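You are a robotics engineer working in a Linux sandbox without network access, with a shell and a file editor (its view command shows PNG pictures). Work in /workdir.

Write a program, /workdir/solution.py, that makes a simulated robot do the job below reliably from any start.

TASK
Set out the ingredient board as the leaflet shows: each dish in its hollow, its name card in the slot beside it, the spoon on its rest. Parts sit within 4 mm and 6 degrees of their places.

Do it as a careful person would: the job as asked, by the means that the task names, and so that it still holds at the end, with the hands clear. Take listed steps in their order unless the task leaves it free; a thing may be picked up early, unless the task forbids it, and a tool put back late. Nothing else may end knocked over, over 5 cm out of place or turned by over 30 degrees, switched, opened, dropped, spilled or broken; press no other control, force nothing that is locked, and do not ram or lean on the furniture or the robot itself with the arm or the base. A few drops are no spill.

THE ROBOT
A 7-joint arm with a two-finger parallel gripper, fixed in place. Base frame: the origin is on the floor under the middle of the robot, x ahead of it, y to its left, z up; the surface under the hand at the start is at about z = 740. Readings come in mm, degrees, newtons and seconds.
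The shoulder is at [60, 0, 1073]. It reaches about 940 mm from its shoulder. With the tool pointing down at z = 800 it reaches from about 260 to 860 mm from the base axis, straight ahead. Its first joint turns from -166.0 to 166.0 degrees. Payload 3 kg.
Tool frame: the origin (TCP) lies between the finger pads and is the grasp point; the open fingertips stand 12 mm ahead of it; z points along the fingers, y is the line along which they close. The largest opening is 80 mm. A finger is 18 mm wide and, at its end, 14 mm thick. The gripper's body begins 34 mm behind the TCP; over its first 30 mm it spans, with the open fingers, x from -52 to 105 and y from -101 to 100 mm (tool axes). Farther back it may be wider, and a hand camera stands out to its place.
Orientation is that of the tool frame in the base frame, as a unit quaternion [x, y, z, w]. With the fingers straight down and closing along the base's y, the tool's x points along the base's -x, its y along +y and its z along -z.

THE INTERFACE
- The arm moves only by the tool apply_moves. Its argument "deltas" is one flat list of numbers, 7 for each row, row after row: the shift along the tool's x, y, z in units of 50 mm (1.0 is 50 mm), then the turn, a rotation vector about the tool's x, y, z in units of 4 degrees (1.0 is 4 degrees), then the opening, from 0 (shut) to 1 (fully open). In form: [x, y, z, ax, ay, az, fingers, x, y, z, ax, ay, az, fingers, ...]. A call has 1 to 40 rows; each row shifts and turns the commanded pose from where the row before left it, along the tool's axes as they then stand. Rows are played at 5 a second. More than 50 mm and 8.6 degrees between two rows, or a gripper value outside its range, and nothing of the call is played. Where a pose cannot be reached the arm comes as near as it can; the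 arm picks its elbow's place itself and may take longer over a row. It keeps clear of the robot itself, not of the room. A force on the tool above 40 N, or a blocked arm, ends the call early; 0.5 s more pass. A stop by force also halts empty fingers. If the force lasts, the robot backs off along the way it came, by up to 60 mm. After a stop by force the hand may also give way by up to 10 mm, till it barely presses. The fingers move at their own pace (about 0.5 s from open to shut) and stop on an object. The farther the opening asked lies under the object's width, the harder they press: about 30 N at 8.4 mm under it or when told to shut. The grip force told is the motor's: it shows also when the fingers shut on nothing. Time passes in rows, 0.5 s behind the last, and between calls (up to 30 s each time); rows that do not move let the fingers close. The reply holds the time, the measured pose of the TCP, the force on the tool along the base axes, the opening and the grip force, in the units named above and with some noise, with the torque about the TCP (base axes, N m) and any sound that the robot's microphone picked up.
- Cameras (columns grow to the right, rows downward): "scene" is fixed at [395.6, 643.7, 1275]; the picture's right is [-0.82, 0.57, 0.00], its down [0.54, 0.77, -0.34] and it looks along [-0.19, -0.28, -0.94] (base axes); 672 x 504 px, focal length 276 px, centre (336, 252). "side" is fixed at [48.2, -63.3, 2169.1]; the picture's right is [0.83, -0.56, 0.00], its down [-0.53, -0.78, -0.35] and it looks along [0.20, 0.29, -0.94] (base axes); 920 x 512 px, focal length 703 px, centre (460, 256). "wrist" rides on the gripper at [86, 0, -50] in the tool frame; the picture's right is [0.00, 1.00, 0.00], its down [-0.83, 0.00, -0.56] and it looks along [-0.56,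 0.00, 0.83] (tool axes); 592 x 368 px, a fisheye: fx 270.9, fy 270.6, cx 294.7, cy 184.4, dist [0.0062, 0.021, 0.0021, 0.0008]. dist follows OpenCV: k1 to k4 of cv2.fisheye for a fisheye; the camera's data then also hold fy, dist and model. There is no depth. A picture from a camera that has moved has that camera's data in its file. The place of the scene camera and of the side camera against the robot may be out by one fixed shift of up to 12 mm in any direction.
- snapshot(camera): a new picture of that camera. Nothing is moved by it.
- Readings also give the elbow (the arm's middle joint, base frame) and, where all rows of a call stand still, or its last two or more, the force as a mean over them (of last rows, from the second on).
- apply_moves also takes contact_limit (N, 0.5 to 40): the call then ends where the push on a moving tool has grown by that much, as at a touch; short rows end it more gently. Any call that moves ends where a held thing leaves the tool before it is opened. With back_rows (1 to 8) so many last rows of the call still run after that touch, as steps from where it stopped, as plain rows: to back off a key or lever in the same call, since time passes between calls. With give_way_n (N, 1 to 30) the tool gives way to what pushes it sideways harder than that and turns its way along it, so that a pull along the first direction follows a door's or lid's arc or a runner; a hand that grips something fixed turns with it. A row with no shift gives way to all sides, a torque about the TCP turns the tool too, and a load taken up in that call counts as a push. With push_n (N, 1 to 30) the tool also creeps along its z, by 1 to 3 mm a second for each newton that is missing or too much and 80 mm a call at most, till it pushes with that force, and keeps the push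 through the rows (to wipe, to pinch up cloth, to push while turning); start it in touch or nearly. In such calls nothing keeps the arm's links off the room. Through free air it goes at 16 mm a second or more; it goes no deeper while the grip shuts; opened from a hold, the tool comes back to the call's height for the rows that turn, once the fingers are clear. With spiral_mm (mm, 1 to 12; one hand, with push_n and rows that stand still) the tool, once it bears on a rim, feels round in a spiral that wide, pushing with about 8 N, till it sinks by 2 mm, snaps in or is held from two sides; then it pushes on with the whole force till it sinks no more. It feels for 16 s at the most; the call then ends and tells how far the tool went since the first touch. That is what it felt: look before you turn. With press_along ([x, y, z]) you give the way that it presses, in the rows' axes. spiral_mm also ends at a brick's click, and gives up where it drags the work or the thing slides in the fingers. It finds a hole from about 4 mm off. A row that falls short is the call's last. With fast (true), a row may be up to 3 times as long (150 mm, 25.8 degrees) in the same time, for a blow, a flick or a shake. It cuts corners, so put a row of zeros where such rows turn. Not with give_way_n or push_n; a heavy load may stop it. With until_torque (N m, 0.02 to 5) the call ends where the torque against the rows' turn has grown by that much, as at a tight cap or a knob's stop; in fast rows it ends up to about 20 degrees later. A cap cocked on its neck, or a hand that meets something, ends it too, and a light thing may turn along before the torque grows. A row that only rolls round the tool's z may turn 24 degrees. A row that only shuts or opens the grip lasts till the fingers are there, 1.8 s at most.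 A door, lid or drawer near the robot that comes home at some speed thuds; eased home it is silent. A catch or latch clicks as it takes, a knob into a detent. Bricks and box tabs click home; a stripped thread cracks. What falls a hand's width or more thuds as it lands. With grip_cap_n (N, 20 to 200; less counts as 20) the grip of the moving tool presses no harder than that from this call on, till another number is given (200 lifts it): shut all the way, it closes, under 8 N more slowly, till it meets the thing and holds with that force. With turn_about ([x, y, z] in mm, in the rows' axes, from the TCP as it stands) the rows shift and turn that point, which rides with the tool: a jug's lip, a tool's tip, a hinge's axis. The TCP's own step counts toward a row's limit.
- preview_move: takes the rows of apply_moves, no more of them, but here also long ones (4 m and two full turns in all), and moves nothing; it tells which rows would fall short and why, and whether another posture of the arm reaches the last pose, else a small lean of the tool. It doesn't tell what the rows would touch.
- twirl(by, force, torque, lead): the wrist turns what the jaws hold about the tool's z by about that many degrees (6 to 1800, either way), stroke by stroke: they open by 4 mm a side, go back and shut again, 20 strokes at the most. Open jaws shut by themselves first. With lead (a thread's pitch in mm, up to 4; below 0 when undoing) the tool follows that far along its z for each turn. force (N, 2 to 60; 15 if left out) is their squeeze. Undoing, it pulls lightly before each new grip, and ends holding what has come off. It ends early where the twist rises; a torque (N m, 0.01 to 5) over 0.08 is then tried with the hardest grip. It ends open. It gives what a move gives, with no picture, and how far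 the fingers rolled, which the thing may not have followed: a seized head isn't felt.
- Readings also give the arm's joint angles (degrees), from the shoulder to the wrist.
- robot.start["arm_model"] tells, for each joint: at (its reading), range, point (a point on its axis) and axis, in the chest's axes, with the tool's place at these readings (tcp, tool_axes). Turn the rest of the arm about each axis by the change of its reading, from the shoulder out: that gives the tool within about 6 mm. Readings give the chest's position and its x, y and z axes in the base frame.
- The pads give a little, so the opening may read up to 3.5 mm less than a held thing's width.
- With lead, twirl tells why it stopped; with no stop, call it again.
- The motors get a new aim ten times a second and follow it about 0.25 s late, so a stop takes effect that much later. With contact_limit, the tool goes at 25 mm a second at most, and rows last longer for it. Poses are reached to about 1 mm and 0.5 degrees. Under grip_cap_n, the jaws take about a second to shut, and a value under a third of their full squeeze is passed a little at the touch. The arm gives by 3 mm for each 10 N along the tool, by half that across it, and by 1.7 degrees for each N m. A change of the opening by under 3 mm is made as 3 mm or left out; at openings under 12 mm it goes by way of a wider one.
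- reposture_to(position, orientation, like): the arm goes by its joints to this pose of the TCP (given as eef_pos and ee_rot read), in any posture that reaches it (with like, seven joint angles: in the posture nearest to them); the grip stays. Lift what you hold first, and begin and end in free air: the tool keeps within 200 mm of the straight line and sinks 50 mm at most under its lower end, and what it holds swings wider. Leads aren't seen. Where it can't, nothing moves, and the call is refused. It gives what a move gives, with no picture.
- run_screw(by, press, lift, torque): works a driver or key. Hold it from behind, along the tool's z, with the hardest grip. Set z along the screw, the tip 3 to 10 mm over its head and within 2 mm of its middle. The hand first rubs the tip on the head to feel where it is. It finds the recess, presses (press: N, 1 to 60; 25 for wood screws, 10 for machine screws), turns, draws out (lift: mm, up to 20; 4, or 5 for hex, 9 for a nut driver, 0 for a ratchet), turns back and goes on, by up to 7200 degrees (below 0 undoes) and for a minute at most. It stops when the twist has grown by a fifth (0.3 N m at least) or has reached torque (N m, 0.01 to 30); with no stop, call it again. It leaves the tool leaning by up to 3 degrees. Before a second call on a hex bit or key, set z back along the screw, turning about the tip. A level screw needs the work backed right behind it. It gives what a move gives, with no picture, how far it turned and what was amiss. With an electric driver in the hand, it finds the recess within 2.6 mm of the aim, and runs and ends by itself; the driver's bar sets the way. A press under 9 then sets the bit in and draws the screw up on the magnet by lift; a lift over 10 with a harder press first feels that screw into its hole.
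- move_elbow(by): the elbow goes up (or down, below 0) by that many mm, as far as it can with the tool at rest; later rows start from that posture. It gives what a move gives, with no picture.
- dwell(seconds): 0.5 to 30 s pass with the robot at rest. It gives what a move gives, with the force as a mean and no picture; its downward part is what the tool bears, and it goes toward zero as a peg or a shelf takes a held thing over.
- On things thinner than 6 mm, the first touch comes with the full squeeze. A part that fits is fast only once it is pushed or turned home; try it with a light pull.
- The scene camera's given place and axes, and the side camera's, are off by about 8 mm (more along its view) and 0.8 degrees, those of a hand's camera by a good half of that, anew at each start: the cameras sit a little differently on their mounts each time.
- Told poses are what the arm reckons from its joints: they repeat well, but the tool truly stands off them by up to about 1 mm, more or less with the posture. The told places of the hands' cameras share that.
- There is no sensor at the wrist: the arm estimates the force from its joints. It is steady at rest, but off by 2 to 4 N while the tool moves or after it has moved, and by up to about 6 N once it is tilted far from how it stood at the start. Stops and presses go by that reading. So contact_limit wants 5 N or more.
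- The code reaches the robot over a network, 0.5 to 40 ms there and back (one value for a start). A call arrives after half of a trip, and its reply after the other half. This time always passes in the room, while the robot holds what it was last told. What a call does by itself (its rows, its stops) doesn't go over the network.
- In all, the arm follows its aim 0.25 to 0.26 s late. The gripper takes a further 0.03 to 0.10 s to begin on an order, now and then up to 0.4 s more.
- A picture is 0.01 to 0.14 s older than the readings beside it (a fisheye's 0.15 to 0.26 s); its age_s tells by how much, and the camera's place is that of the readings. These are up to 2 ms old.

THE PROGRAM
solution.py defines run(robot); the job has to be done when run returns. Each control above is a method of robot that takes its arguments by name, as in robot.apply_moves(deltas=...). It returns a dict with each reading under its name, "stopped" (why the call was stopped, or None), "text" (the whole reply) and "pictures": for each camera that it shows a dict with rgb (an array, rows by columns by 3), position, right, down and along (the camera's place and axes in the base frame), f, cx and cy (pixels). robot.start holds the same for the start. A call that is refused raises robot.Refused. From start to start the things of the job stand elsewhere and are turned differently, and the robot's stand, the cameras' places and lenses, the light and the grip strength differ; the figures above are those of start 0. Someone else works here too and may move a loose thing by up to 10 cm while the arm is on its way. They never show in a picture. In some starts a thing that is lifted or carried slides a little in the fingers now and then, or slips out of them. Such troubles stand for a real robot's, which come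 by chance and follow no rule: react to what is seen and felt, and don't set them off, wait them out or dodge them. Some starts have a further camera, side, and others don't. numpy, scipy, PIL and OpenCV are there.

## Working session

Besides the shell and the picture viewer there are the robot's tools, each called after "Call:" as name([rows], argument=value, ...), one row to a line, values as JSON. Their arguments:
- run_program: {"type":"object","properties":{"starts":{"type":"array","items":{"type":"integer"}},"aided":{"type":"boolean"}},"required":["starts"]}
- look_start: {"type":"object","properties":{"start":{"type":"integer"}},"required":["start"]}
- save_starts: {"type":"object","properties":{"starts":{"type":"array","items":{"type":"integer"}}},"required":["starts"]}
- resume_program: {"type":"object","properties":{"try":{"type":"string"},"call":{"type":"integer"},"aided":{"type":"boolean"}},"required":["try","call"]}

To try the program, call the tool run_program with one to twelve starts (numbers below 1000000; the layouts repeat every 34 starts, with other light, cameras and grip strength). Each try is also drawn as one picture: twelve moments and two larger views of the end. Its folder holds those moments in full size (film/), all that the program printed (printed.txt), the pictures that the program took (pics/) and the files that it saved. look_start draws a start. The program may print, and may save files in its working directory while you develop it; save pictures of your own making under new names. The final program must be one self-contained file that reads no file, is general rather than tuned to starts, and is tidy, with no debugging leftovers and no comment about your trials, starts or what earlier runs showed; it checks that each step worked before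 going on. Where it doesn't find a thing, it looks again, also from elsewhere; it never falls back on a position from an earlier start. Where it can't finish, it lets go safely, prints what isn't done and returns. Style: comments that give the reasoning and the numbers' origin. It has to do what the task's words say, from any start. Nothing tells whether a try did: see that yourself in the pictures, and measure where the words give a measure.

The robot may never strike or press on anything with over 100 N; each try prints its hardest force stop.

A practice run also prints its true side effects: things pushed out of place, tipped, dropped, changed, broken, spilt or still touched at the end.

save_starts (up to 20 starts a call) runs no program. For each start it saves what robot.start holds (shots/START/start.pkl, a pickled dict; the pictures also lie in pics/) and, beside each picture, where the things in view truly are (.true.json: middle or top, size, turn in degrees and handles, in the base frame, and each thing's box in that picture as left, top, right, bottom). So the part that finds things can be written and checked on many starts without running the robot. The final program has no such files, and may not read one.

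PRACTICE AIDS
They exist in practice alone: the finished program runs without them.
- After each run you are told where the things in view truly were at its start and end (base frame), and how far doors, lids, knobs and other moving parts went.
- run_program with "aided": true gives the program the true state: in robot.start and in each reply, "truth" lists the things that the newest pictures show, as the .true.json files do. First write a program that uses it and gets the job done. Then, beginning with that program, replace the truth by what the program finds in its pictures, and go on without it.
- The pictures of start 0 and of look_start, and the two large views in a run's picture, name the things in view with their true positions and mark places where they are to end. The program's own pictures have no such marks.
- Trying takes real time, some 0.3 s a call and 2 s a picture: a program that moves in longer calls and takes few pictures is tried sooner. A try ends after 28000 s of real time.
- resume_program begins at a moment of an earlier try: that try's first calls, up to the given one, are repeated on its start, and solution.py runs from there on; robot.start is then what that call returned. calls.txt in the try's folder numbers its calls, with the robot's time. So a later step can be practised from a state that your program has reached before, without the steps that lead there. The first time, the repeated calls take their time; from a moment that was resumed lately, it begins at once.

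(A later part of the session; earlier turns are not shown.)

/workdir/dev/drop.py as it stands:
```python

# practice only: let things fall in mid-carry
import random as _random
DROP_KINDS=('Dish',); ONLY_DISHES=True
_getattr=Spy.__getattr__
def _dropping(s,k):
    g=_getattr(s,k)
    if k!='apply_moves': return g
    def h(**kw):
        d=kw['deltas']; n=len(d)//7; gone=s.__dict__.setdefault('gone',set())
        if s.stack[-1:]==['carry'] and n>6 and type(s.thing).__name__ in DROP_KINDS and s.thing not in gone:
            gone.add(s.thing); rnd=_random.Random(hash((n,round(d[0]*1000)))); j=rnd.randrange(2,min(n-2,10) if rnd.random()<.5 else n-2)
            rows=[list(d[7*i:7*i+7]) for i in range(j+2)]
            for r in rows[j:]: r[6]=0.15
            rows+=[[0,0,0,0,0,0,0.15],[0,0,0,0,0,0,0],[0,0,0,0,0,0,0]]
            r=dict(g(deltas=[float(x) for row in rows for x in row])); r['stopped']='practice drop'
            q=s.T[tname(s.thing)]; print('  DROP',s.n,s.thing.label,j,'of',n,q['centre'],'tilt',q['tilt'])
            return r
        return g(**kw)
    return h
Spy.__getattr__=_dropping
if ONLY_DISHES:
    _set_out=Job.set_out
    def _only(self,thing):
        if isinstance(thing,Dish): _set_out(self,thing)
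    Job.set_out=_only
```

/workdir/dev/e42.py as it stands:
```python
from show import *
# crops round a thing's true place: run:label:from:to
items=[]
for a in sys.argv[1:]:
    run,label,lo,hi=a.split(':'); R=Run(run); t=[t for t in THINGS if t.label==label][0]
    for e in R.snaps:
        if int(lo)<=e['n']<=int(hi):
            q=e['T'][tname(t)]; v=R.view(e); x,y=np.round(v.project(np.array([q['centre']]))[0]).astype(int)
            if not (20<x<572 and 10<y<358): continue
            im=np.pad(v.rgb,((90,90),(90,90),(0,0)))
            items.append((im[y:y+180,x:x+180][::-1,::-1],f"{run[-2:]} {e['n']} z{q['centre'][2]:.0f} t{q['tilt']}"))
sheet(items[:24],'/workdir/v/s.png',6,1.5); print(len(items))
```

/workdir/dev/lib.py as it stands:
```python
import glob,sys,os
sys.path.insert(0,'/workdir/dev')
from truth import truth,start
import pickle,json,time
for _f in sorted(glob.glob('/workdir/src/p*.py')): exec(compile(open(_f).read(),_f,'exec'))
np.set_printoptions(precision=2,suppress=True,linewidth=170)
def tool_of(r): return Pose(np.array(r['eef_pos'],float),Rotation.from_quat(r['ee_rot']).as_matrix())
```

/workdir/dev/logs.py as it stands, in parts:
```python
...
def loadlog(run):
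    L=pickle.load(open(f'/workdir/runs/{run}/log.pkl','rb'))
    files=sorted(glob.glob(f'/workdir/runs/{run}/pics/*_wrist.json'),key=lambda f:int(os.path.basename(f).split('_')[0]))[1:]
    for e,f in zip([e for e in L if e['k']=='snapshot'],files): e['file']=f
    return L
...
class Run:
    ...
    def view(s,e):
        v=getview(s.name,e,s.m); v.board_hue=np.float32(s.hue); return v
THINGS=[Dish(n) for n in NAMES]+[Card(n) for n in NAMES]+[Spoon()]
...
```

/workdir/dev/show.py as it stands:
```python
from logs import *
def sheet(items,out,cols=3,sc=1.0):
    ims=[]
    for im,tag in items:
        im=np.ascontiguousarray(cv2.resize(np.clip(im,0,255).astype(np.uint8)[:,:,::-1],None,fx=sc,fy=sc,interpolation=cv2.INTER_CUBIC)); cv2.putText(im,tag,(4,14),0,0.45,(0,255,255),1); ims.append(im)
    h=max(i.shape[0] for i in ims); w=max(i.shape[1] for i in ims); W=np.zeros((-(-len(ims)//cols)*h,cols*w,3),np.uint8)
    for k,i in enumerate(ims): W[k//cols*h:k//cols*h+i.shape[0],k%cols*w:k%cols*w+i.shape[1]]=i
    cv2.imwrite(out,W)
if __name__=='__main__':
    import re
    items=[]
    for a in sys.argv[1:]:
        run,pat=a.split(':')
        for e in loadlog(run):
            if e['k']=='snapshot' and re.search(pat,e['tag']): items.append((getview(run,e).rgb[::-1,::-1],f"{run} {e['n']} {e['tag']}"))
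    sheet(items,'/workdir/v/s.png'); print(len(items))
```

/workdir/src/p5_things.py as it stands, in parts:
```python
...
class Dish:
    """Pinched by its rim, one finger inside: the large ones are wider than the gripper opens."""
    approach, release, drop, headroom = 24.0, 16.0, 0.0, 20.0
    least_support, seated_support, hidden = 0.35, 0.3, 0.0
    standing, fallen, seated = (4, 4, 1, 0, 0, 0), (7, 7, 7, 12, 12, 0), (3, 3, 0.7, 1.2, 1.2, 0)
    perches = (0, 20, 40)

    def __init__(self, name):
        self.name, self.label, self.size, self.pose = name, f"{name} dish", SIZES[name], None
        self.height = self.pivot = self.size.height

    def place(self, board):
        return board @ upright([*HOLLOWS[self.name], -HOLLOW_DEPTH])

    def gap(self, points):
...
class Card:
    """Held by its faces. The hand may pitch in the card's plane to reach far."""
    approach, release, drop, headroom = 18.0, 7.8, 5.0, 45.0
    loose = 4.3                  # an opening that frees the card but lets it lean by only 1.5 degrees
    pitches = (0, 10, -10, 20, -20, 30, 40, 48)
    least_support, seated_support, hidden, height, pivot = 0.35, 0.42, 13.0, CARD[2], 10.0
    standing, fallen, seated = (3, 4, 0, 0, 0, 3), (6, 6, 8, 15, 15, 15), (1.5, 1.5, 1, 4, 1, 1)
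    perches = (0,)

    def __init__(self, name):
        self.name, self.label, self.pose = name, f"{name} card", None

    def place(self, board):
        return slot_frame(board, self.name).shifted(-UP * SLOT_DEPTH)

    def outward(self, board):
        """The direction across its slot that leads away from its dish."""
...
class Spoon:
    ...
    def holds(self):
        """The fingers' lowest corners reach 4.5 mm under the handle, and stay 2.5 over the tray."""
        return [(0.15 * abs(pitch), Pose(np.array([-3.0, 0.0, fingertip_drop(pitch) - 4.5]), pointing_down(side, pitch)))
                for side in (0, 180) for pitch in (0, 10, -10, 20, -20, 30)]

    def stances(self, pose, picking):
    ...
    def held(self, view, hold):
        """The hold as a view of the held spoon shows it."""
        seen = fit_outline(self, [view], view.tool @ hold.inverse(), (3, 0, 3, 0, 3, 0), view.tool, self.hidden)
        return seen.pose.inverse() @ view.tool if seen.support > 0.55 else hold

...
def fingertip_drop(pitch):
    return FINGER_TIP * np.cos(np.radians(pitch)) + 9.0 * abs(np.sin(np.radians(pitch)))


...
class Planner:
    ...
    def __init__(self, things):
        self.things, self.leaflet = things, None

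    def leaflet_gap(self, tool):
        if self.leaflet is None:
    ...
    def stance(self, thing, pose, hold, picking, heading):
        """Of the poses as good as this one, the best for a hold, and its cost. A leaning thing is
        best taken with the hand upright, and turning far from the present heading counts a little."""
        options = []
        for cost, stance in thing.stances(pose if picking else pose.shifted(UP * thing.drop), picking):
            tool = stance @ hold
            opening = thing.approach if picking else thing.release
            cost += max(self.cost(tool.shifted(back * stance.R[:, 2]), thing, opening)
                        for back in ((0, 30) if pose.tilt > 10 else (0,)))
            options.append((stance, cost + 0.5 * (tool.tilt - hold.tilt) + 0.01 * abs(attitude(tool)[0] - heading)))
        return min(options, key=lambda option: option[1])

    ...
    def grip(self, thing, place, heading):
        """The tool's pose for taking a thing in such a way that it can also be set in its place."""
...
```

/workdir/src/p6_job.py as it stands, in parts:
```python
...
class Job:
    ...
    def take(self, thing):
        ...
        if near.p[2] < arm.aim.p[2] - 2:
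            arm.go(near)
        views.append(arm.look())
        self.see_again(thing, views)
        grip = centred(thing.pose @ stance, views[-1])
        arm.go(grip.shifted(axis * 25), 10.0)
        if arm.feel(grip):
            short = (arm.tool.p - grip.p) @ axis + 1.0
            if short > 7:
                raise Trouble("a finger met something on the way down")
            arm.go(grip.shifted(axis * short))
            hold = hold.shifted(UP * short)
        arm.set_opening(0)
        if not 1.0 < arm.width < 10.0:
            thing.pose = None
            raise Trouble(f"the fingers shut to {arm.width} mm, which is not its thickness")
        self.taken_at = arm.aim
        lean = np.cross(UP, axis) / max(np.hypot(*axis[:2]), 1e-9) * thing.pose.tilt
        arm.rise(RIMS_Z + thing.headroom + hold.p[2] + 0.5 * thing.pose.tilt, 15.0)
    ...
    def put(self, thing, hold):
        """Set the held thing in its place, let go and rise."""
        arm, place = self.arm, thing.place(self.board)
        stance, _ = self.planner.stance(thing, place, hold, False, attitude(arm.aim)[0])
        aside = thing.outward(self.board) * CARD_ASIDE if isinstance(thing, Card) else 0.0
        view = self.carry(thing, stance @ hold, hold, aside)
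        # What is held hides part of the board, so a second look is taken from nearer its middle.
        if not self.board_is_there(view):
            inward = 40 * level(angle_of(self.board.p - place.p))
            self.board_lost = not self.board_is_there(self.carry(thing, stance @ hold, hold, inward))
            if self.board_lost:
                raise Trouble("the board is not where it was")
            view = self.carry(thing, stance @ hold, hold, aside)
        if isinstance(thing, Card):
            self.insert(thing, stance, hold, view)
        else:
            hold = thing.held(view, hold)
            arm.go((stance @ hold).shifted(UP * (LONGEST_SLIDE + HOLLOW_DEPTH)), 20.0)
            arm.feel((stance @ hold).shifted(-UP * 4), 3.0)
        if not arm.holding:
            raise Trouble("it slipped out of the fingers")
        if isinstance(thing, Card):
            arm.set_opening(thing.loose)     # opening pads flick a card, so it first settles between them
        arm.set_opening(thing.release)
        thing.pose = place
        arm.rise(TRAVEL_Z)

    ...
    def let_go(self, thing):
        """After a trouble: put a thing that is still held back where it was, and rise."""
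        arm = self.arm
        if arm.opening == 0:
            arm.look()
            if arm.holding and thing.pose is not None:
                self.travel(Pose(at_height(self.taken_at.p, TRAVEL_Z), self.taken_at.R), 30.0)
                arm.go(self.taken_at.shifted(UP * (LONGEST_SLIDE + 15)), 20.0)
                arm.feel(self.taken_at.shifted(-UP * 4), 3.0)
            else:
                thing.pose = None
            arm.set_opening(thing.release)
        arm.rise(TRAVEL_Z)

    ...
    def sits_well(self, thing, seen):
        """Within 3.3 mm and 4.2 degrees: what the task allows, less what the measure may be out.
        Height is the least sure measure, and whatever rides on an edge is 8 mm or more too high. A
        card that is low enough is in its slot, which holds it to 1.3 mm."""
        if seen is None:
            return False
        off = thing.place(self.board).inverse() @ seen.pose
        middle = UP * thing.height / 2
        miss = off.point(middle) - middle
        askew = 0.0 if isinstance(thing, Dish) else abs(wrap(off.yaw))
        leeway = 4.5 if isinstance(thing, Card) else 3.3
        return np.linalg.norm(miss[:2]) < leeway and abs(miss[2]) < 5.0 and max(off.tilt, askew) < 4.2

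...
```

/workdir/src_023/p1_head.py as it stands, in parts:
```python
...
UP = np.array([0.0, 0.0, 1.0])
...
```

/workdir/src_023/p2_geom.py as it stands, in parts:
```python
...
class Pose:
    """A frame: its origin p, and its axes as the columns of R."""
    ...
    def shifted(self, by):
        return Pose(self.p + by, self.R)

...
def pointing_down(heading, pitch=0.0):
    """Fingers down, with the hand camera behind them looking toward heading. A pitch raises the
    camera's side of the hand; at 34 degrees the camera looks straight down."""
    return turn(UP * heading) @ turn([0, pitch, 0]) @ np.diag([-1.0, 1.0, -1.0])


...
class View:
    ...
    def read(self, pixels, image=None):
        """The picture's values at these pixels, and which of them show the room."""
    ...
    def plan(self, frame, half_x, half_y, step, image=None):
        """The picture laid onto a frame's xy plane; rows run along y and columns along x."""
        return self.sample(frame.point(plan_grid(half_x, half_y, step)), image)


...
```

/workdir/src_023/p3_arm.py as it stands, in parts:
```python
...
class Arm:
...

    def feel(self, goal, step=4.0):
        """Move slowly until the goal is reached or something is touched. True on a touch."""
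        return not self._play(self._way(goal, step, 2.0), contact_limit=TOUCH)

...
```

View /workdir/v/s.png

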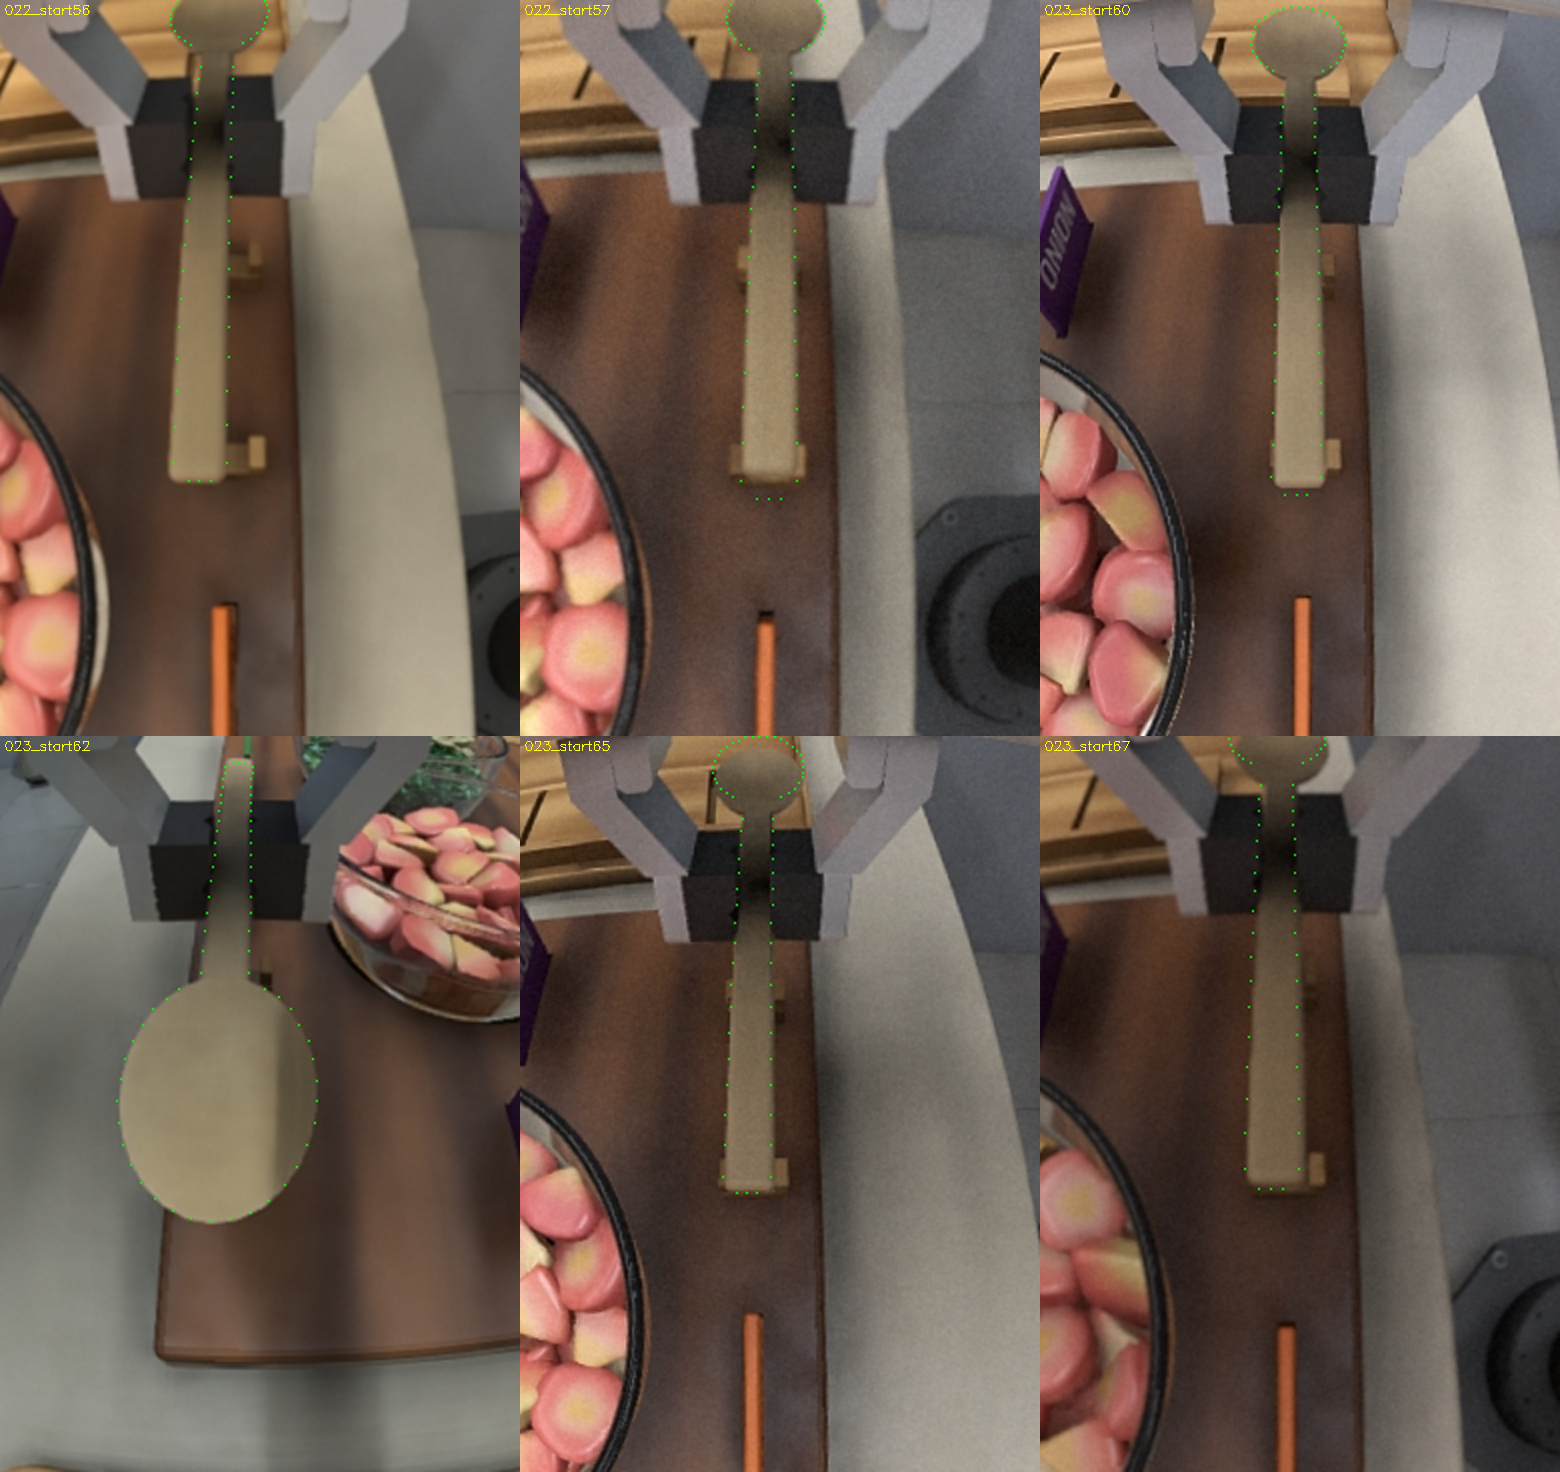

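```bash
cd /workdir; python - <<'E'
p='src/p5_things.py'; s=open(p).read()
s=s.replace("(3, 0, 3, 0, 3, 0), view.tool","(3, 0, 1, 0, 1, 0), view.tool")
s=s.replace('''(3, 3, 0.7, 1.2, 1.2, 0)
    perches = (0, 20, 40)
''','''(3, 3, 0.7, 1.2, 1.2, 0)
    perches, leeway = (0, 20, 40), 3.3
''')
s=s.replace("    perches = (0,)\n","    perches, leeway = (0,), 4.5\n")
s=s.replace("    perches = (0, 20, 40)\n","    perches, leeway = (0, 20, 40), 2.8\n")
open(p,'w').write(s)
p='src/p6_job.py'; s=open(p).read()
s=s.replace('''        leeway = 4.5 if isinstance(thing, Card) else 3.3
''','').replace("< leeway and","< thing.leeway and")
open(p,'w').write(s)
p='dev/drop.py'; s=open(p).read()
s=s.replace("DROP_KINDS=('Dish',); ONLY_DISHES=True","DROP_KINDS=('Spoon',); ONLY=('Spoon',); TIMES=3")
s=s.replace("gone=s.__dict__.setdefault('gone',set())","gone=s.__dict__.setdefault('gone',[])").replace("s.thing not in gone","gone.count(s.thing)<TIMES").replace("gone.add(","gone.append(")
s=s.replace("if ONLY_DISHES:","if ONLY:").replace("if isinstance(thing,Dish): _set_out","if type(thing).__name__ in ONLY: _set_out")
s+='''    _review=Job.review
    Job.review=lambda self: _review(self) if len(self.done)!=getattr(self,'seen_done',0) and not setattr(self,'seen_done',len(self.done)) else None
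'''
s=s.replace("r[6]=0.15","r[6]=0.2").replace("0,0.15]","0,0.2]")
open(p,'w').write(s)
E
./build.sh dev/spy.py dev/drop.py
```

```text
1630 solution.py
```

Call:
run_program(starts=[2,9,17], aided=true)

```text
start 2: the program ran to its end; ended at 169 s after 118 calls; force stops 0; side effects: none; picture: runs/026_start2/film.png
truly, at the start (base frame, mm): ingredient board middle [396.0, 425.0, 756.0], turned -45.0 degrees; pointing spoon middle [94.0, 573.0, 754.0], turned 41.0 degrees; potato portion dish middle [135.0, 808.0, 771.0], turned 93.0 degrees; potato name card middle [540.0, 151.0, 765.0], turned -46.0 degrees; tomato portion dish middle [709.0, 74.0, 765.0], turned -71.0 degrees; tomato name card middle [671.0, 279.0, 765.0], turned -46.0 degrees; chilli portion dish middle [248.0, 711.0, 765.0], turned 42.0 degrees; chilli name card middle [605.0, 215.0, 765.0], turned -46.0 degrees; ginger portion dish middle [565.0, 46.0, 765.0], turned -103.0 degrees; ginger name card middle [507.0, 118.0, 765.0], turned -46.0 degrees; onion portion dish middle [179.0, 654.0, 765.0], turned -49.0 degrees; onion name card middle [704.0, 311.0, 765.0], turned -46.0 degrees; fenugreek portion dish middle [772.0, 199.0, 771.0], turned -46.0 degrees; fenugreek name card middle [638.0, 247.0, 765.0], turned -46.0 degrees; carrot portion dish middle [-23.0, 666.0, 771.0], turned -18.0 degrees; carrot name card middle [573.0, 183.0, 765.0], turned -46.0 degrees
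truly, at the end (base frame, mm): ingredient board middle [396.0, 424.0, 756.0], turned -45.0 degrees; pointing spoon middle [399.0, 213.0, 768.0], turned -45.0 degrees; potato portion dish middle [135.0, 808.0, 771.0], turned 93.0 degrees; potato name card middle [540.0, 151.0, 765.0], turned -46.0 degrees; tomato portion dish middle [709.0, 74.0, 765.0], turned -71.0 degrees; tomato name card middle [671.0, 279.0, 765.0], turned -46.0 degrees; chilli portion dish middle [248.0, 711.0, 765.0], turned 42.0 degrees; chilli name card middle [605.0, 215.0, 765.0], turned -46.0 degrees; ginger portion dish middle [565.0, 46.0, 765.0], turned -103.0 degrees; ginger name card middle [507.0, 118.0, 765.0], turned -46.0 degrees; onion portion dish middle [179.0, 654.0, 765.0], turned -49.0 degrees; onion name card middle [704.0, 311.0, 765.0], turned -46.0 degrees; fenugreek portion dish middle [772.0, 199.0, 771.0], turned -46.0 degrees; fenugreek name card middle [638.0, 247.0, 765.0], turned -46.0 degrees; carrot portion dish middle [-23.0, 667.0, 771.0], turned -18.0 degrees; carrot name card middle [573.0, 183.0, 765.0], turned -46.0 degrees
  DROP 45 spoon 4 of 19 [147.0, 509.0, 758.0] tilt 5
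spoon: a move was stopped: practice drop
  >> 49 set_out/search spoon
  DROP 71 spoon 11 of 16 [354.0, 283.0, 760.0] tilt 1
spoon: a move was stopped: practice drop
  >> 75 set_out/search spoon
Not in place: tomato dish, potato dish, chilli dish, ginger dish, onion dish, fenugreek dish, carrot dish, tomato card, potato card, chilli card, ginger card, onion card, fenugreek card, carrot card
calls 118 clock 168.6

start 9: the program ran to its end; ended at 209 s after 144 calls; force stops 1, the hardest at 40 N; side effects: none; picture: runs/026_start9/film.png
truly, at the start (base frame, mm): ingredient board middle [439.0, 248.0, 756.0], turned -45.0 degrees; pointing spoon middle [184.0, 409.0, 754.0], turned 47.0 degrees; potato portion dish middle [192.0, 612.0, 771.0], turned -122.0 degrees; potato name card middle [610.0, 9.0, 765.0], turned -46.0 degrees; tomato portion dish middle [751.0, -33.0, 765.0], turned -46.0 degrees; tomato name card middle [742.0, 137.0, 765.0], turned -46.0 degrees; chilli portion dish middle [346.0, 580.0, 765.0], turned -110.0 degrees; chilli name card middle [676.0, 73.0, 765.0], turned -46.0 degrees; ginger portion dish middle [705.0, -132.0, 765.0], turned -142.0 degrees; ginger name card middle [577.0, -23.0, 765.0], turned -46.0 degrees; onion portion dish middle [261.0, 499.0, 765.0], turned -43.0 degrees; onion name card middle [775.0, 169.0, 765.0], turned -46.0 degrees; fenugreek portion dish middle [843.0, 56.0, 771.0], turned -46.0 degrees; fenugreek name card middle [709.0, 105.0, 765.0], turned -46.0 degrees; carrot portion dish middle [77.0, 462.0, 771.0], turned -7.0 degrees; carrot name card middle [643.0, 41.0, 765.0], turned -46.0 degrees
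truly, at the end (base frame, mm): ingredient board middle [439.0, 248.0, 756.0], turned -45.0 degrees; pointing spoon middle [444.0, 37.0, 768.0], turned -45.0 degrees; potato portion dish middle [192.0, 612.0, 771.0], turned -122.0 degrees; potato name card middle [610.0, 9.0, 765.0], turned -46.0 degrees; tomato portion dish middle [751.0, -33.0, 765.0], turned -46.0 degrees; tomato name card middle [742.0, 137.0, 765.0], turned -46.0 degrees; chilli portion dish middle [346.0, 580.0, 765.0], turned -110.0 degrees; chilli name card middle [676.0, 73.0, 765.0], turned -46.0 degrees; ginger portion dish middle [705.0, -132.0, 765.0], turned -142.0 degrees; ginger name card middle [577.0, -23.0, 765.0], turned -46.0 degrees; onion portion dish middle [261.0, 499.0, 765.0], turned -43.0 degrees; onion name card middle [775.0, 169.0, 765.0], turned -46.0 degrees; fenugreek portion dish middle [843.0, 56.0, 771.0], turned -46.0 degrees; fenugreek name card middle [709.0, 105.0, 765.0], turned -46.0 degrees; carrot portion dish middle [77.0, 462.0, 771.0], turned -6.0 degrees; carrot name card middle [643.0, 41.0, 765.0], turned -46.0 degrees
  DROP 46 spoon 6 of 18 [280.0, 274.0, 759.0] tilt 0
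spoon: a move was stopped: practice drop
  >> 50 set_out/search spoon
  stop 68 set_out/take spoon stopped in row 9: the force on the tool passed its limit at 40 N (the readings are from after the stop); the c
  DROP 72 spoon 2 of 13 [304.0, 250.0, 758.0] tilt 8
spoon: a move was stopped: practice drop
  >> 76 set_out/search spoon
  survey off spoon [-0.2 -4.2  8.7] 0 8
  DROP 97 spoon 4 of 12 [355.0, 173.0, 760.0] tilt 1
spoon: a move was stopped: practice drop
  >> 101 set_out/search spoon
Not in place: tomato dish, potato dish, chilli dish, ginger dish, onion dish, fenugreek dish, carrot dish, tomato card, potato card, chilli card, ginger card, onion card, fenugreek card, carrot card
calls 144 clock 209.1

start 17: the program ran to its end; ended at 259 s after 214 calls; force stops 0; side effects: none; picture: runs/026_start17/film.png
truly, at the start (base frame, mm): ingredient board middle [468.0, 417.0, 756.0], turned 131.0 degrees; pointing spoon middle [165.0, 549.0, 754.0], turned 45.0 degrees; potato portion dish middle [205.0, 771.0, 771.0], turned -45.0 degrees; potato name card middle [605.0, 142.0, 765.0], turned -45.0 degrees; tomato portion dish middle [746.0, 103.0, 765.0], turned -45.0 degrees; tomato name card middle [735.0, 272.0, 765.0], turned -45.0 degrees; chilli portion dish middle [323.0, 709.0, 765.0], turned -45.0 degrees; chilli name card middle [670.0, 207.0, 765.0], turned -45.0 degrees; ginger portion dish middle [686.0, -4.0, 765.0], turned 130.0 degrees; ginger name card middle [572.0, 110.0, 765.0], turned -45.0 degrees; onion portion dish middle [273.0, 633.0, 765.0], turned 47.0 degrees; onion name card middle [767.0, 305.0, 765.0], turned -45.0 degrees; fenugreek portion dish middle [837.0, 193.0, 771.0], turned -45.0 degrees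; fenugreek name card middle [702.0, 240.0, 765.0], turned -45.0 degrees; carrot portion dish middle [32.0, 637.0, 771.0], turned -18.0 degrees; carrot name card middle [637.0, 175.0, 765.0], turned -45.0 degrees
truly, at the end (base frame, mm): ingredient board middle [468.0, 417.0, 756.0], turned 131.0 degrees; pointing spoon middle [455.0, 624.0, 760.0], turned 125.0 degrees; potato portion dish middle [205.0, 771.0, 771.0], turned -45.0 degrees; potato name card middle [605.0, 142.0, 765.0], turned -45.0 degrees; tomato portion dish middle [746.0, 103.0, 765.0], turned -45.0 degrees; tomato name card middle [735.0, 272.0, 765.0], turned -45.0 degrees; chilli portion dish middle [323.0, 709.0, 765.0], turned -45.0 degrees; chilli name card middle [670.0, 207.0, 765.0], turned -45.0 degrees; ginger portion dish middle [686.0, -4.0, 765.0], turned 130.0 degrees; ginger name card middle [572.0, 110.0, 765.0], turned -45.0 degrees; onion portion dish middle [273.0, 633.0, 765.0], turned 47.0 degrees; onion name card middle [767.0, 305.0, 765.0], turned -45.0 degrees; fenugreek portion dish middle [837.0, 193.0, 771.0], turned -45.0 degrees; fenugreek name card middle [702.0, 240.0, 765.0], turned -45.0 degrees; carrot portion dish middle [32.0, 637.0, 771.0], turned -18.0 degrees; carrot name card middle [637.0, 175.0, 765.0], turned -45.0 degrees
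  DROP 45 spoon 8 of 14 [364.0, 602.0, 759.0] tilt 0
spoon: a move was stopped: practice drop
  >> 49 set_out/search spoon
  DROP 71 spoon 5 of 8 [455.0, 624.0, 760.0] tilt 1
spoon: a move was stopped: practice drop
  >> 75 set_out/search spoon
spoon: a finger met something on the way down
spoon: a finger met something on the way down
spoon: a finger met something on the way down
spoon: a finger met something on the way down
spoon: a finger met something on the way down
spoon: a finger met something on the way down
spoon: a finger met something on the way down
spoon: a finger met something on the way down
spoon: a finger met something on the way down
spoon: a finger met something on the way down
spoon: a finger met something on the way down
spoon: a finger met something on the way down
spoon: a finger met something on the way down
Not in place: tomato dish, potato dish, chilli dish, ginger dish, onion dish, fenugreek dish, carrot dish, tomato card, potato card, chilli card, ginger card, onion card, fenugreek card, carrot card, spoon
calls 214 clock 258.5
```

```bash
cd /workdir/dev; python - <<'E'
from logs import *
L=loadlog('026_start9')
for e in L[60:71]:
    t=e['T']['pointing spoon']
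    print(e['n'],e['k'][:6],e['tag'],e['eef_pos'],round(tool_of(e).tilt),e['gripper_width'],e['force'],e['clock'],t['centre'],t['tilt'],str(e['stopped'])[:60])
print(L[67]['text'])
L=loadlog('026_start17')
for e in L[88:100]:
    t=e['T']['pointing spoon']
    print(e['n'],e['k'][:6],e['tag'],e['eef_pos'],round(tool_of(e).tilt),e['gripper_width'],e['force'],e['clock'],t['centre'],t['tilt'],str(e['stopped'])[:60])
E
python e42.py "026_start9:spoon:52:66" "026_start17:spoon:76:95"
```

```text
61 dwell set_out/take spoon [276.4, 272.3, 884.7] 0 25.8 [-0.7, -0.2, -1.4] 92.8 [280.0, 274.0, 759.0] 0 None
62 snapsh set_out/take spoon [276.4, 272.3, 884.7] 0 25.8 [-0.7, -0.2, -1.4] 92.8 [280.0, 274.0, 759.0] 0 None
63 apply_ set_out/take spoon [273.2, 272.3, 831.6] 0 25.8 [1.2, -1.5, 0.4] 94.5 [280.0, 274.0, 759.0] 0 None
64 apply_ set_out/take spoon [273.4, 272.8, 798.3] 0 25.8 [1.2, -1.3, 3.1] 95.5 [280.0, 274.0, 759.0] 0 None
65 dwell set_out/take spoon [273.4, 272.7, 798.0] 0 25.8 [1.0, -1.7, 2.8] 96.5 [280.0, 274.0, 759.0] 0 None
66 snapsh set_out/take spoon [273.4, 272.7, 798.0] 0 25.8 [1.0, -1.7, 2.8] 96.5 [280.0, 274.0, 759.0] 0 None
67 apply_ set_out/take spoon [273.4, 272.6, 791.5] 0 25.8 [-0.5, -0.8, 2.0] 97.7 [280.0, 274.0, 759.0] 0 None
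68 apply_ set_out/take spoon [273.0, 271.9, 770.2] 0 25.8 [0.5, 0.7, 1.0] 100.0 [280.0, 274.0, 759.0] 0 stopped in row 9: the force on the tool passed its limit at 
69 apply_ set_out/take spoon [273.7, 273.1, 771.2] 0 25.8 [0.3, -0.6, 2.0] 100.9 [280.0, 274.0, 759.0] 0 None
70 apply_ set_out/take spoon [273.6, 273.1, 771.1] 0 5.9 [0.4, -0.6, 2.0] 102.2 [280.0, 275.0, 759.0] 0 None
71 apply_ set_out/take spoon [272.9, 273.1, 838.6] 0 5.9 [0.2, -1.1, 1.4] 104.4 [279.0, 275.0, 827.0] 0 None
clock: 100.0
eef_pos: [273.0, 271.9, 770.2]
ee_rot: [-0.115, 0.993, 0.0, 0.0]
force: [0.5, 0.7, 1.0]
torque: [-0.17, -0.09, -0.03]
gripper_width: 25.8
gripper_force: 0.1
joint angles: [32.7, 15.8, 10.0, 160.8, -37.5, 4.5, 66.4]
elbow: [191.1, 101.1, 1354.9]
joints allow a turn about the tool's z of: [130.0, -300.0]
chest position: [-0.1, -0.0, 1072.9]
chest axes: [[1.0, 0.0, 0.0], [0.0, 1.0, 0.0], [0.0, 0.0, 1.0]]
stops so far: 1, the hardest at 40 N
stopped in row 9: the force on the tool passed its limit at 40 N (the readings are from after the stop); the commanded pose is now the measured one
89 apply_ set_out/take spoon [457.1, 620.5, 798.7] 0 26.4 [0.4, 1.5, 0.3] 127.7 [455.0, 624.0, 760.0] 1 None
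90 dwell set_out/take spoon [457.1, 620.4, 798.8] 0 26.4 [0.3, 1.4, 0.3] 128.8 [455.0, 624.0, 760.0] 1 None
91 snapsh set_out/take spoon [457.1, 620.4, 798.8] 0 26.4 [0.3, 1.4, 0.3] 128.8 [455.0, 624.0, 760.0] 1 None
92 apply_ set_out/take spoon [457.1, 620.2, 792.6] 0 26.4 [0.5, 0.7, 1.7] 130.1 [455.0, 624.0, 760.0] 1 None
93 apply_ set_out/take spoon [457.9, 620.5, 785.6] 0 26.1 [-0.2, 0.1, 1.4] 131.7 [455.0, 624.0, 760.0] 1 stopped in row 6: the force on the tool changed by as much a
94 apply_ set_out/let_go spoon [457.7, 619.7, 884.6] 0 26.4 [-0.7, 0.6, -1.9] 133.7 [455.0, 624.0, 760.0] 1 None
95 apply_ set_out/take spoon [457.2, 620.1, 884.6] 0 26.4 [-0.8, 0.1, -1.0] 134.6 [455.0, 624.0, 760.0] 1 None
96 dwell set_out/take spoon [457.3, 620.0, 884.6] 0 26.4 [-0.8, 0.1, -0.9] 135.6 [455.0, 624.0, 760.0] 1 None
97 snapsh set_out/take spoon [457.3, 620.0, 884.6] 0 26.4 [-0.8, 0.1, -0.9] 135.6 [455.0, 624.0, 760.0] 1 None
98 apply_ set_out/take spoon [456.8, 620.9, 830.9] 0 26.4 [0.7, -0.2, 1.2] 137.3 [455.0, 624.0, 760.0] 1 None
99 apply_ set_out/take spoon [457.1, 620.6, 797.6] 0 26.4 [1.0, 2.3, 0.0] 138.3 [455.0, 624.0, 760.0] 1 None
100 dwell set_out/take spoon [457.1, 620.6, 797.8] 0 26.4 [1.1, 2.3, -0.1] 139.3 [455.0, 624.0, 760.0] 1 None
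10
```

View /workdir/v/s.png

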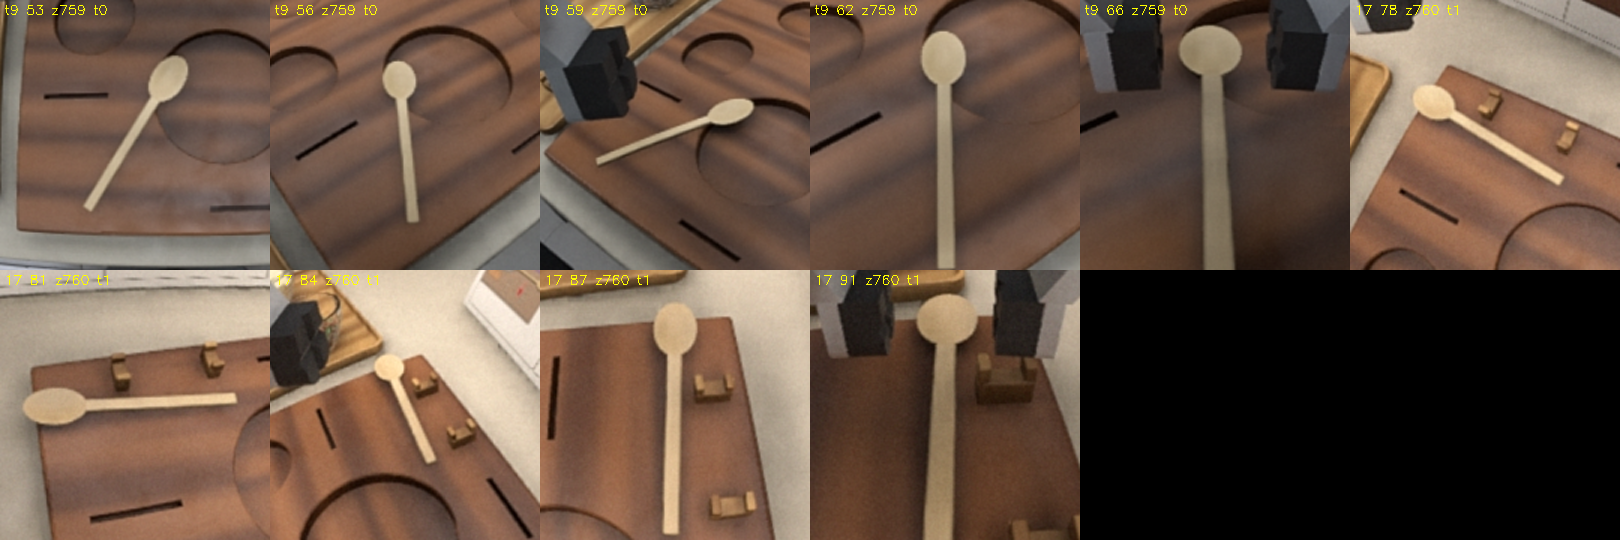

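```bash
cd /workdir/dev; python - <<'E'
from show import *
R=Run('026_start17'); t=THINGS[-1]; items=[]
for e in R.snaps:
    if e['n'] in (81,87):
        rgb,seen=R.view(e).plan(t.place(R.B).shifted(UP*5),70,25,0.125)
        for x in range(-60,61,10): rgb[:30,int((x+70)*8)]=(0,255,0)
        items.append((rgb,str(e['n'])))
sheet(items,'/workdir/v/s.png',1,0.8)
E
```

```text
(no output)
```

View /workdir/v/s.png

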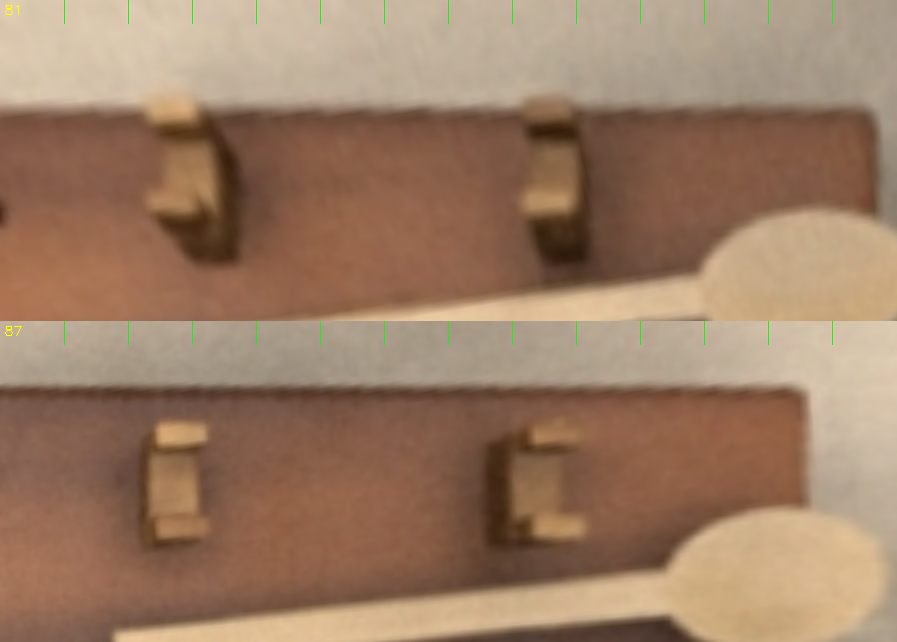

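```bash
cd /workdir; python - <<'E'
p='src/p5_things.py'; s=open(p).read()
s=s.replace('''        """The fingers' lowest corners reach 4.5 mm under the handle, and stay 2.5 over the tray."""
        return [(0.15 * abs(pitch), Pose(np.array([-3.0, 0.0, fingertip_drop(pitch) - 4.5]), pointing_down(side, pitch)))
                for side in (0, 180) for pitch in (0, 10, -10, 20, -20, 30)]
''','''        """The forks stand at -43 and 14 along it, and it hangs best from near its middle. The
        fingers' lowest corners reach 4.5 mm under the handle, and stay 2.5 over the tray."""
        return [(0.15 * abs(pitch) + 0.5 * abs(x),
                 Pose(np.array([x, 0.0, fingertip_drop(pitch) - 4.5]), pointing_down(side, pitch)))
                for x in (-3, -24) for side in (0, 180) for pitch in (0, 10, -10, 20, -20, 30)]
''')
s=s.replace('''        self.things, self.leaflet = things, None
''','''        self.things, self.leaflet = things, None
        self.bumps = []              # grips at which a finger met something that is not modelled here
''')
s=s.replace('''            opening = thing.approach if picking else thing.release
''','''            opening = thing.approach if picking else thing.release
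            cost += sum(max(0.0, 40 - 2 * np.linalg.norm(tool.p - bump)) for bump in self.bumps) * picking
''')
open(p,'w').write(s)
p='src/p6_job.py'; s=open(p).read()
s=s.replace('''            if short > 7:
''','''            if short > 7:
                self.planner.bumps.append(grip.p)
''')
s=s.replace("arm.feel((stance @ hold).shifted(-UP * 4), 3.0)","arm.feel((stance @ hold).shifted(-UP * 4))").replace("arm.feel(self.taken_at.shifted(-UP * 4), 3.0)","arm.feel(self.taken_at.shifted(-UP * 4))")
open(p,'w').write(s)
p='src/p3_arm.py'; s=open(p).read()
s=s.replace("def feel(self, goal, step=4.0)","def feel(self, goal, step=3.0)")
open(p,'w').write(s)
E
grep -n "feel(" src/*.py; sed -i "s/DROP_KINDS=('Spoon',); ONLY=('Spoon',); TIMES=3/DROP_KINDS=('Spoon',); ONLY=('Spoon',); TIMES=2/" dev/drop.py; ./build.sh dev/spy.py dev/drop.py
```

```text
src/p3_arm.py:100:    def feel(self, goal, step=3.0):
src/p6_job.py:252:        if arm.feel(grip):
src/p6_job.py:298:            arm.feel((stance @ hold).shifted(-UP * 4))
src/p6_job.py:325:            if not arm.feel(goal, 1.5) or arm.tool.p[2] < goal.p[2] + 2:
src/p6_job.py:333:        if not arm.feel(standing.shifted(-UP * 5), 2.0):
src/p6_job.py:347:                arm.feel(self.taken_at.shifted(-UP * 4))
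src/p6_job.py:358:            arm.feel(Pose(at_height(arm.aim.p, TABLE_Z + FINGER_TIP), arm.aim.R))
src/p6_job.py:410:        arm.feel(press.shifted(-UP * 6), 1.5)
1635 solution.py
```

Call:
run_program(starts=[17,51], aided=true)

```text
start 17: the program ran to its end; ended at 371 s after 266 calls; force stops 0; side effects: none; picture: runs/027_start17/film.png
truly, at the start (base frame, mm): ingredient board middle [468.0, 417.0, 756.0], turned 131.0 degrees; pointing spoon middle [165.0, 549.0, 754.0], turned 45.0 degrees; potato portion dish middle [205.0, 771.0, 771.0], turned -45.0 degrees; potato name card middle [605.0, 142.0, 765.0], turned -45.0 degrees; tomato portion dish middle [746.0, 103.0, 765.0], turned -45.0 degrees; tomato name card middle [735.0, 272.0, 765.0], turned -45.0 degrees; chilli portion dish middle [323.0, 709.0, 765.0], turned -45.0 degrees; chilli name card middle [670.0, 207.0, 765.0], turned -45.0 degrees; ginger portion dish middle [686.0, -4.0, 765.0], turned 130.0 degrees; ginger name card middle [572.0, 110.0, 765.0], turned -45.0 degrees; onion portion dish middle [273.0, 633.0, 765.0], turned 47.0 degrees; onion name card middle [767.0, 305.0, 765.0], turned -45.0 degrees; fenugreek portion dish middle [837.0, 193.0, 771.0], turned -45.0 degrees; fenugreek name card middle [702.0, 240.0, 765.0], turned -45.0 degrees; carrot portion dish middle [32.0, 637.0, 771.0], turned -18.0 degrees; carrot name card middle [637.0, 175.0, 765.0], turned -45.0 degrees
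truly, at the end (base frame, mm): ingredient board middle [464.0, 432.0, 756.0], turned 132.0 degrees; pointing spoon middle [493.0, 687.0, 753.0], turned 165.0 degrees; potato portion dish middle [205.0, 771.0, 771.0], turned -45.0 degrees; potato name card middle [605.0, 142.0, 765.0], turned -45.0 degrees; tomato portion dish middle [746.0, 103.0, 765.0], turned -45.0 degrees; tomato name card middle [735.0, 272.0, 765.0], turned -45.0 degrees; chilli portion dish middle [323.0, 709.0, 765.0], turned -45.0 degrees; chilli name card middle [670.0, 207.0, 765.0], turned -45.0 degrees; ginger portion dish middle [686.0, -4.0, 765.0], turned 130.0 degrees; ginger name card middle [572.0, 110.0, 765.0], turned -45.0 degrees; onion portion dish middle [273.0, 633.0, 765.0], turned 47.0 degrees; onion name card middle [767.0, 305.0, 765.0], turned -45.0 degrees; fenugreek portion dish middle [837.0, 193.0, 771.0], turned -45.0 degrees; fenugreek name card middle [702.0, 240.0, 765.0], turned -45.0 degrees; carrot portion dish middle [32.0, 637.0, 771.0], turned -18.0 degrees; carrot name card middle [637.0, 175.0, 765.0], turned -45.0 degrees
  DROP 45 spoon 7 of 14 [342.0, 596.0, 759.0] tilt 7
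spoon: a move was stopped: practice drop
  >> 49 set_out/search spoon
  DROP 71 spoon 2 of 8 [376.0, 608.0, 767.0] tilt 24
spoon: a move was stopped: practice drop
  >> 75 set_out/search spoon
  survey off spoon [  3.1 -11.3   0.6] 9 24
  survey off spoon [ 2.9 -7.1  5.4] 19 24
spoon: it does not sit well in its place
spoon: the fingers shut to 18.0 mm, which is not its thickness
  !! 129 set_out/let_go spoon | ingredient board [468.0, 418.0, 756.0] 131.0 -> [468.0, 424.0, 818.0] 132.0 tilt 13
  !! 129 set_out/let_go spoon | pointing spoon [473.0, 635.0, 768.0] 132.0 -> [473.0, 634.0, 876.0] 133.0 tilt 13
  >> 129 set_out/search spoon
  !! 130 set_out/search spoon | ingredient board [468.0, 424.0, 818.0] 132.0 -> [464.0, 432.0, 756.0] 132.0 tilt 0
  !! 130 set_out/search spoon | pointing spoon [473.0, 634.0, 876.0] 133.0 -> [492.0, 677.0, 755.0] 170.0 tilt 163
  survey off spoon [-0.  -3.8  5.7] 0 163
spoon: a finger met something on the way down
spoon: the fingers shut to 0.0 mm, which is not its thickness
  >> 163 set_out/search spoon
  survey off spoon [-0.2 -4.7  6.9] 2 163
spoon: the fingers shut to 0.0 mm, which is not its thickness
  >> 196 set_out/search spoon
spoon: a finger met something on the way down
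spoon: a finger met something on the way down
spoon: the fingers shut to 0.0 mm, which is not its thickness
  >> 248 set_out/search spoon
spoon: it is out of reach
spoon: it is out of reach
spoon: it is out of reach
spoon: it is out of reach
spoon: it is out of reach
Not in place: tomato dish, potato dish, chilli dish, ginger dish, onion dish, fenugreek dish, carrot dish, tomato card, potato card, chilli card, ginger card, onion card, fenugreek card, carrot card, spoon
calls 266 clock 371.3

start 51: the program ran to its end; ended at 174 s after 128 calls; force stops 0; side effects: none; picture: runs/027_start51/film.png
truly, at the start (base frame, mm): ingredient board middle [468.0, 417.0, 756.0], turned 131.0 degrees; pointing spoon middle [165.0, 549.0, 754.0], turned 45.0 degrees; potato portion dish middle [205.0, 771.0, 771.0], turned -45.0 degrees; potato name card middle [605.0, 142.0, 765.0], turned -45.0 degrees; tomato portion dish middle [746.0, 103.0, 765.0], turned -45.0 degrees; tomato name card middle [735.0, 272.0, 765.0], turned -45.0 degrees; chilli portion dish middle [323.0, 709.0, 765.0], turned -45.0 degrees; chilli name card middle [670.0, 207.0, 765.0], turned -45.0 degrees; ginger portion dish middle [686.0, -4.0, 765.0], turned 130.0 degrees; ginger name card middle [572.0, 110.0, 765.0], turned -45.0 degrees; onion portion dish middle [273.0, 633.0, 765.0], turned 47.0 degrees; onion name card middle [767.0, 305.0, 765.0], turned -45.0 degrees; fenugreek portion dish middle [837.0, 193.0, 771.0], turned -45.0 degrees; fenugreek name card middle [702.0, 240.0, 765.0], turned -45.0 degrees; carrot portion dish middle [32.0, 637.0, 771.0], turned -18.0 degrees; carrot name card middle [637.0, 175.0, 765.0], turned -45.0 degrees
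truly, at the end (base frame, mm): ingredient board middle [468.0, 417.0, 756.0], turned 131.0 degrees; pointing spoon middle [478.0, 628.0, 768.0], turned 132.0 degrees; potato portion dish middle [205.0, 771.0, 771.0], turned -45.0 degrees; potato name card middle [605.0, 142.0, 765.0], turned -45.0 degrees; tomato portion dish middle [746.0, 103.0, 765.0], turned -45.0 degrees; tomato name card middle [735.0, 272.0, 765.0], turned -45.0 degrees; chilli portion dish middle [323.0, 709.0, 765.0], turned -45.0 degrees; chilli name card middle [670.0, 207.0, 765.0], turned -45.0 degrees; ginger portion dish middle [686.0, -4.0, 765.0], turned 130.0 degrees; ginger name card middle [572.0, 110.0, 765.0], turned -45.0 degrees; onion portion dish middle [273.0, 633.0, 765.0], turned 47.0 degrees; onion name card middle [767.0, 305.0, 765.0], turned -45.0 degrees; fenugreek portion dish middle [837.0, 193.0, 771.0], turned -45.0 degrees; fenugreek name card middle [702.0, 240.0, 765.0], turned -45.0 degrees; carrot portion dish middle [32.0, 637.0, 771.0], turned -18.0 degrees; carrot name card middle [637.0, 175.0, 765.0], turned -45.0 degrees
  DROP 45 spoon 7 of 14 [350.0, 595.0, 759.0] tilt 0
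spoon: a move was stopped: practice drop
  >> 49 set_out/search spoon
  DROP 71 spoon 5 of 8 [454.0, 620.0, 760.0] tilt 1
spoon: a move was stopped: practice drop
  >> 75 set_out/search spoon
spoon: a finger met something on the way down
Not in place: tomato dish, potato dish, chilli dish, ginger dish, onion dish, fenugreek dish, carrot dish, tomato card, potato card, chilli card, ginger card, onion card, fenugreek card, carrot card
calls 128 clock 173.7
```

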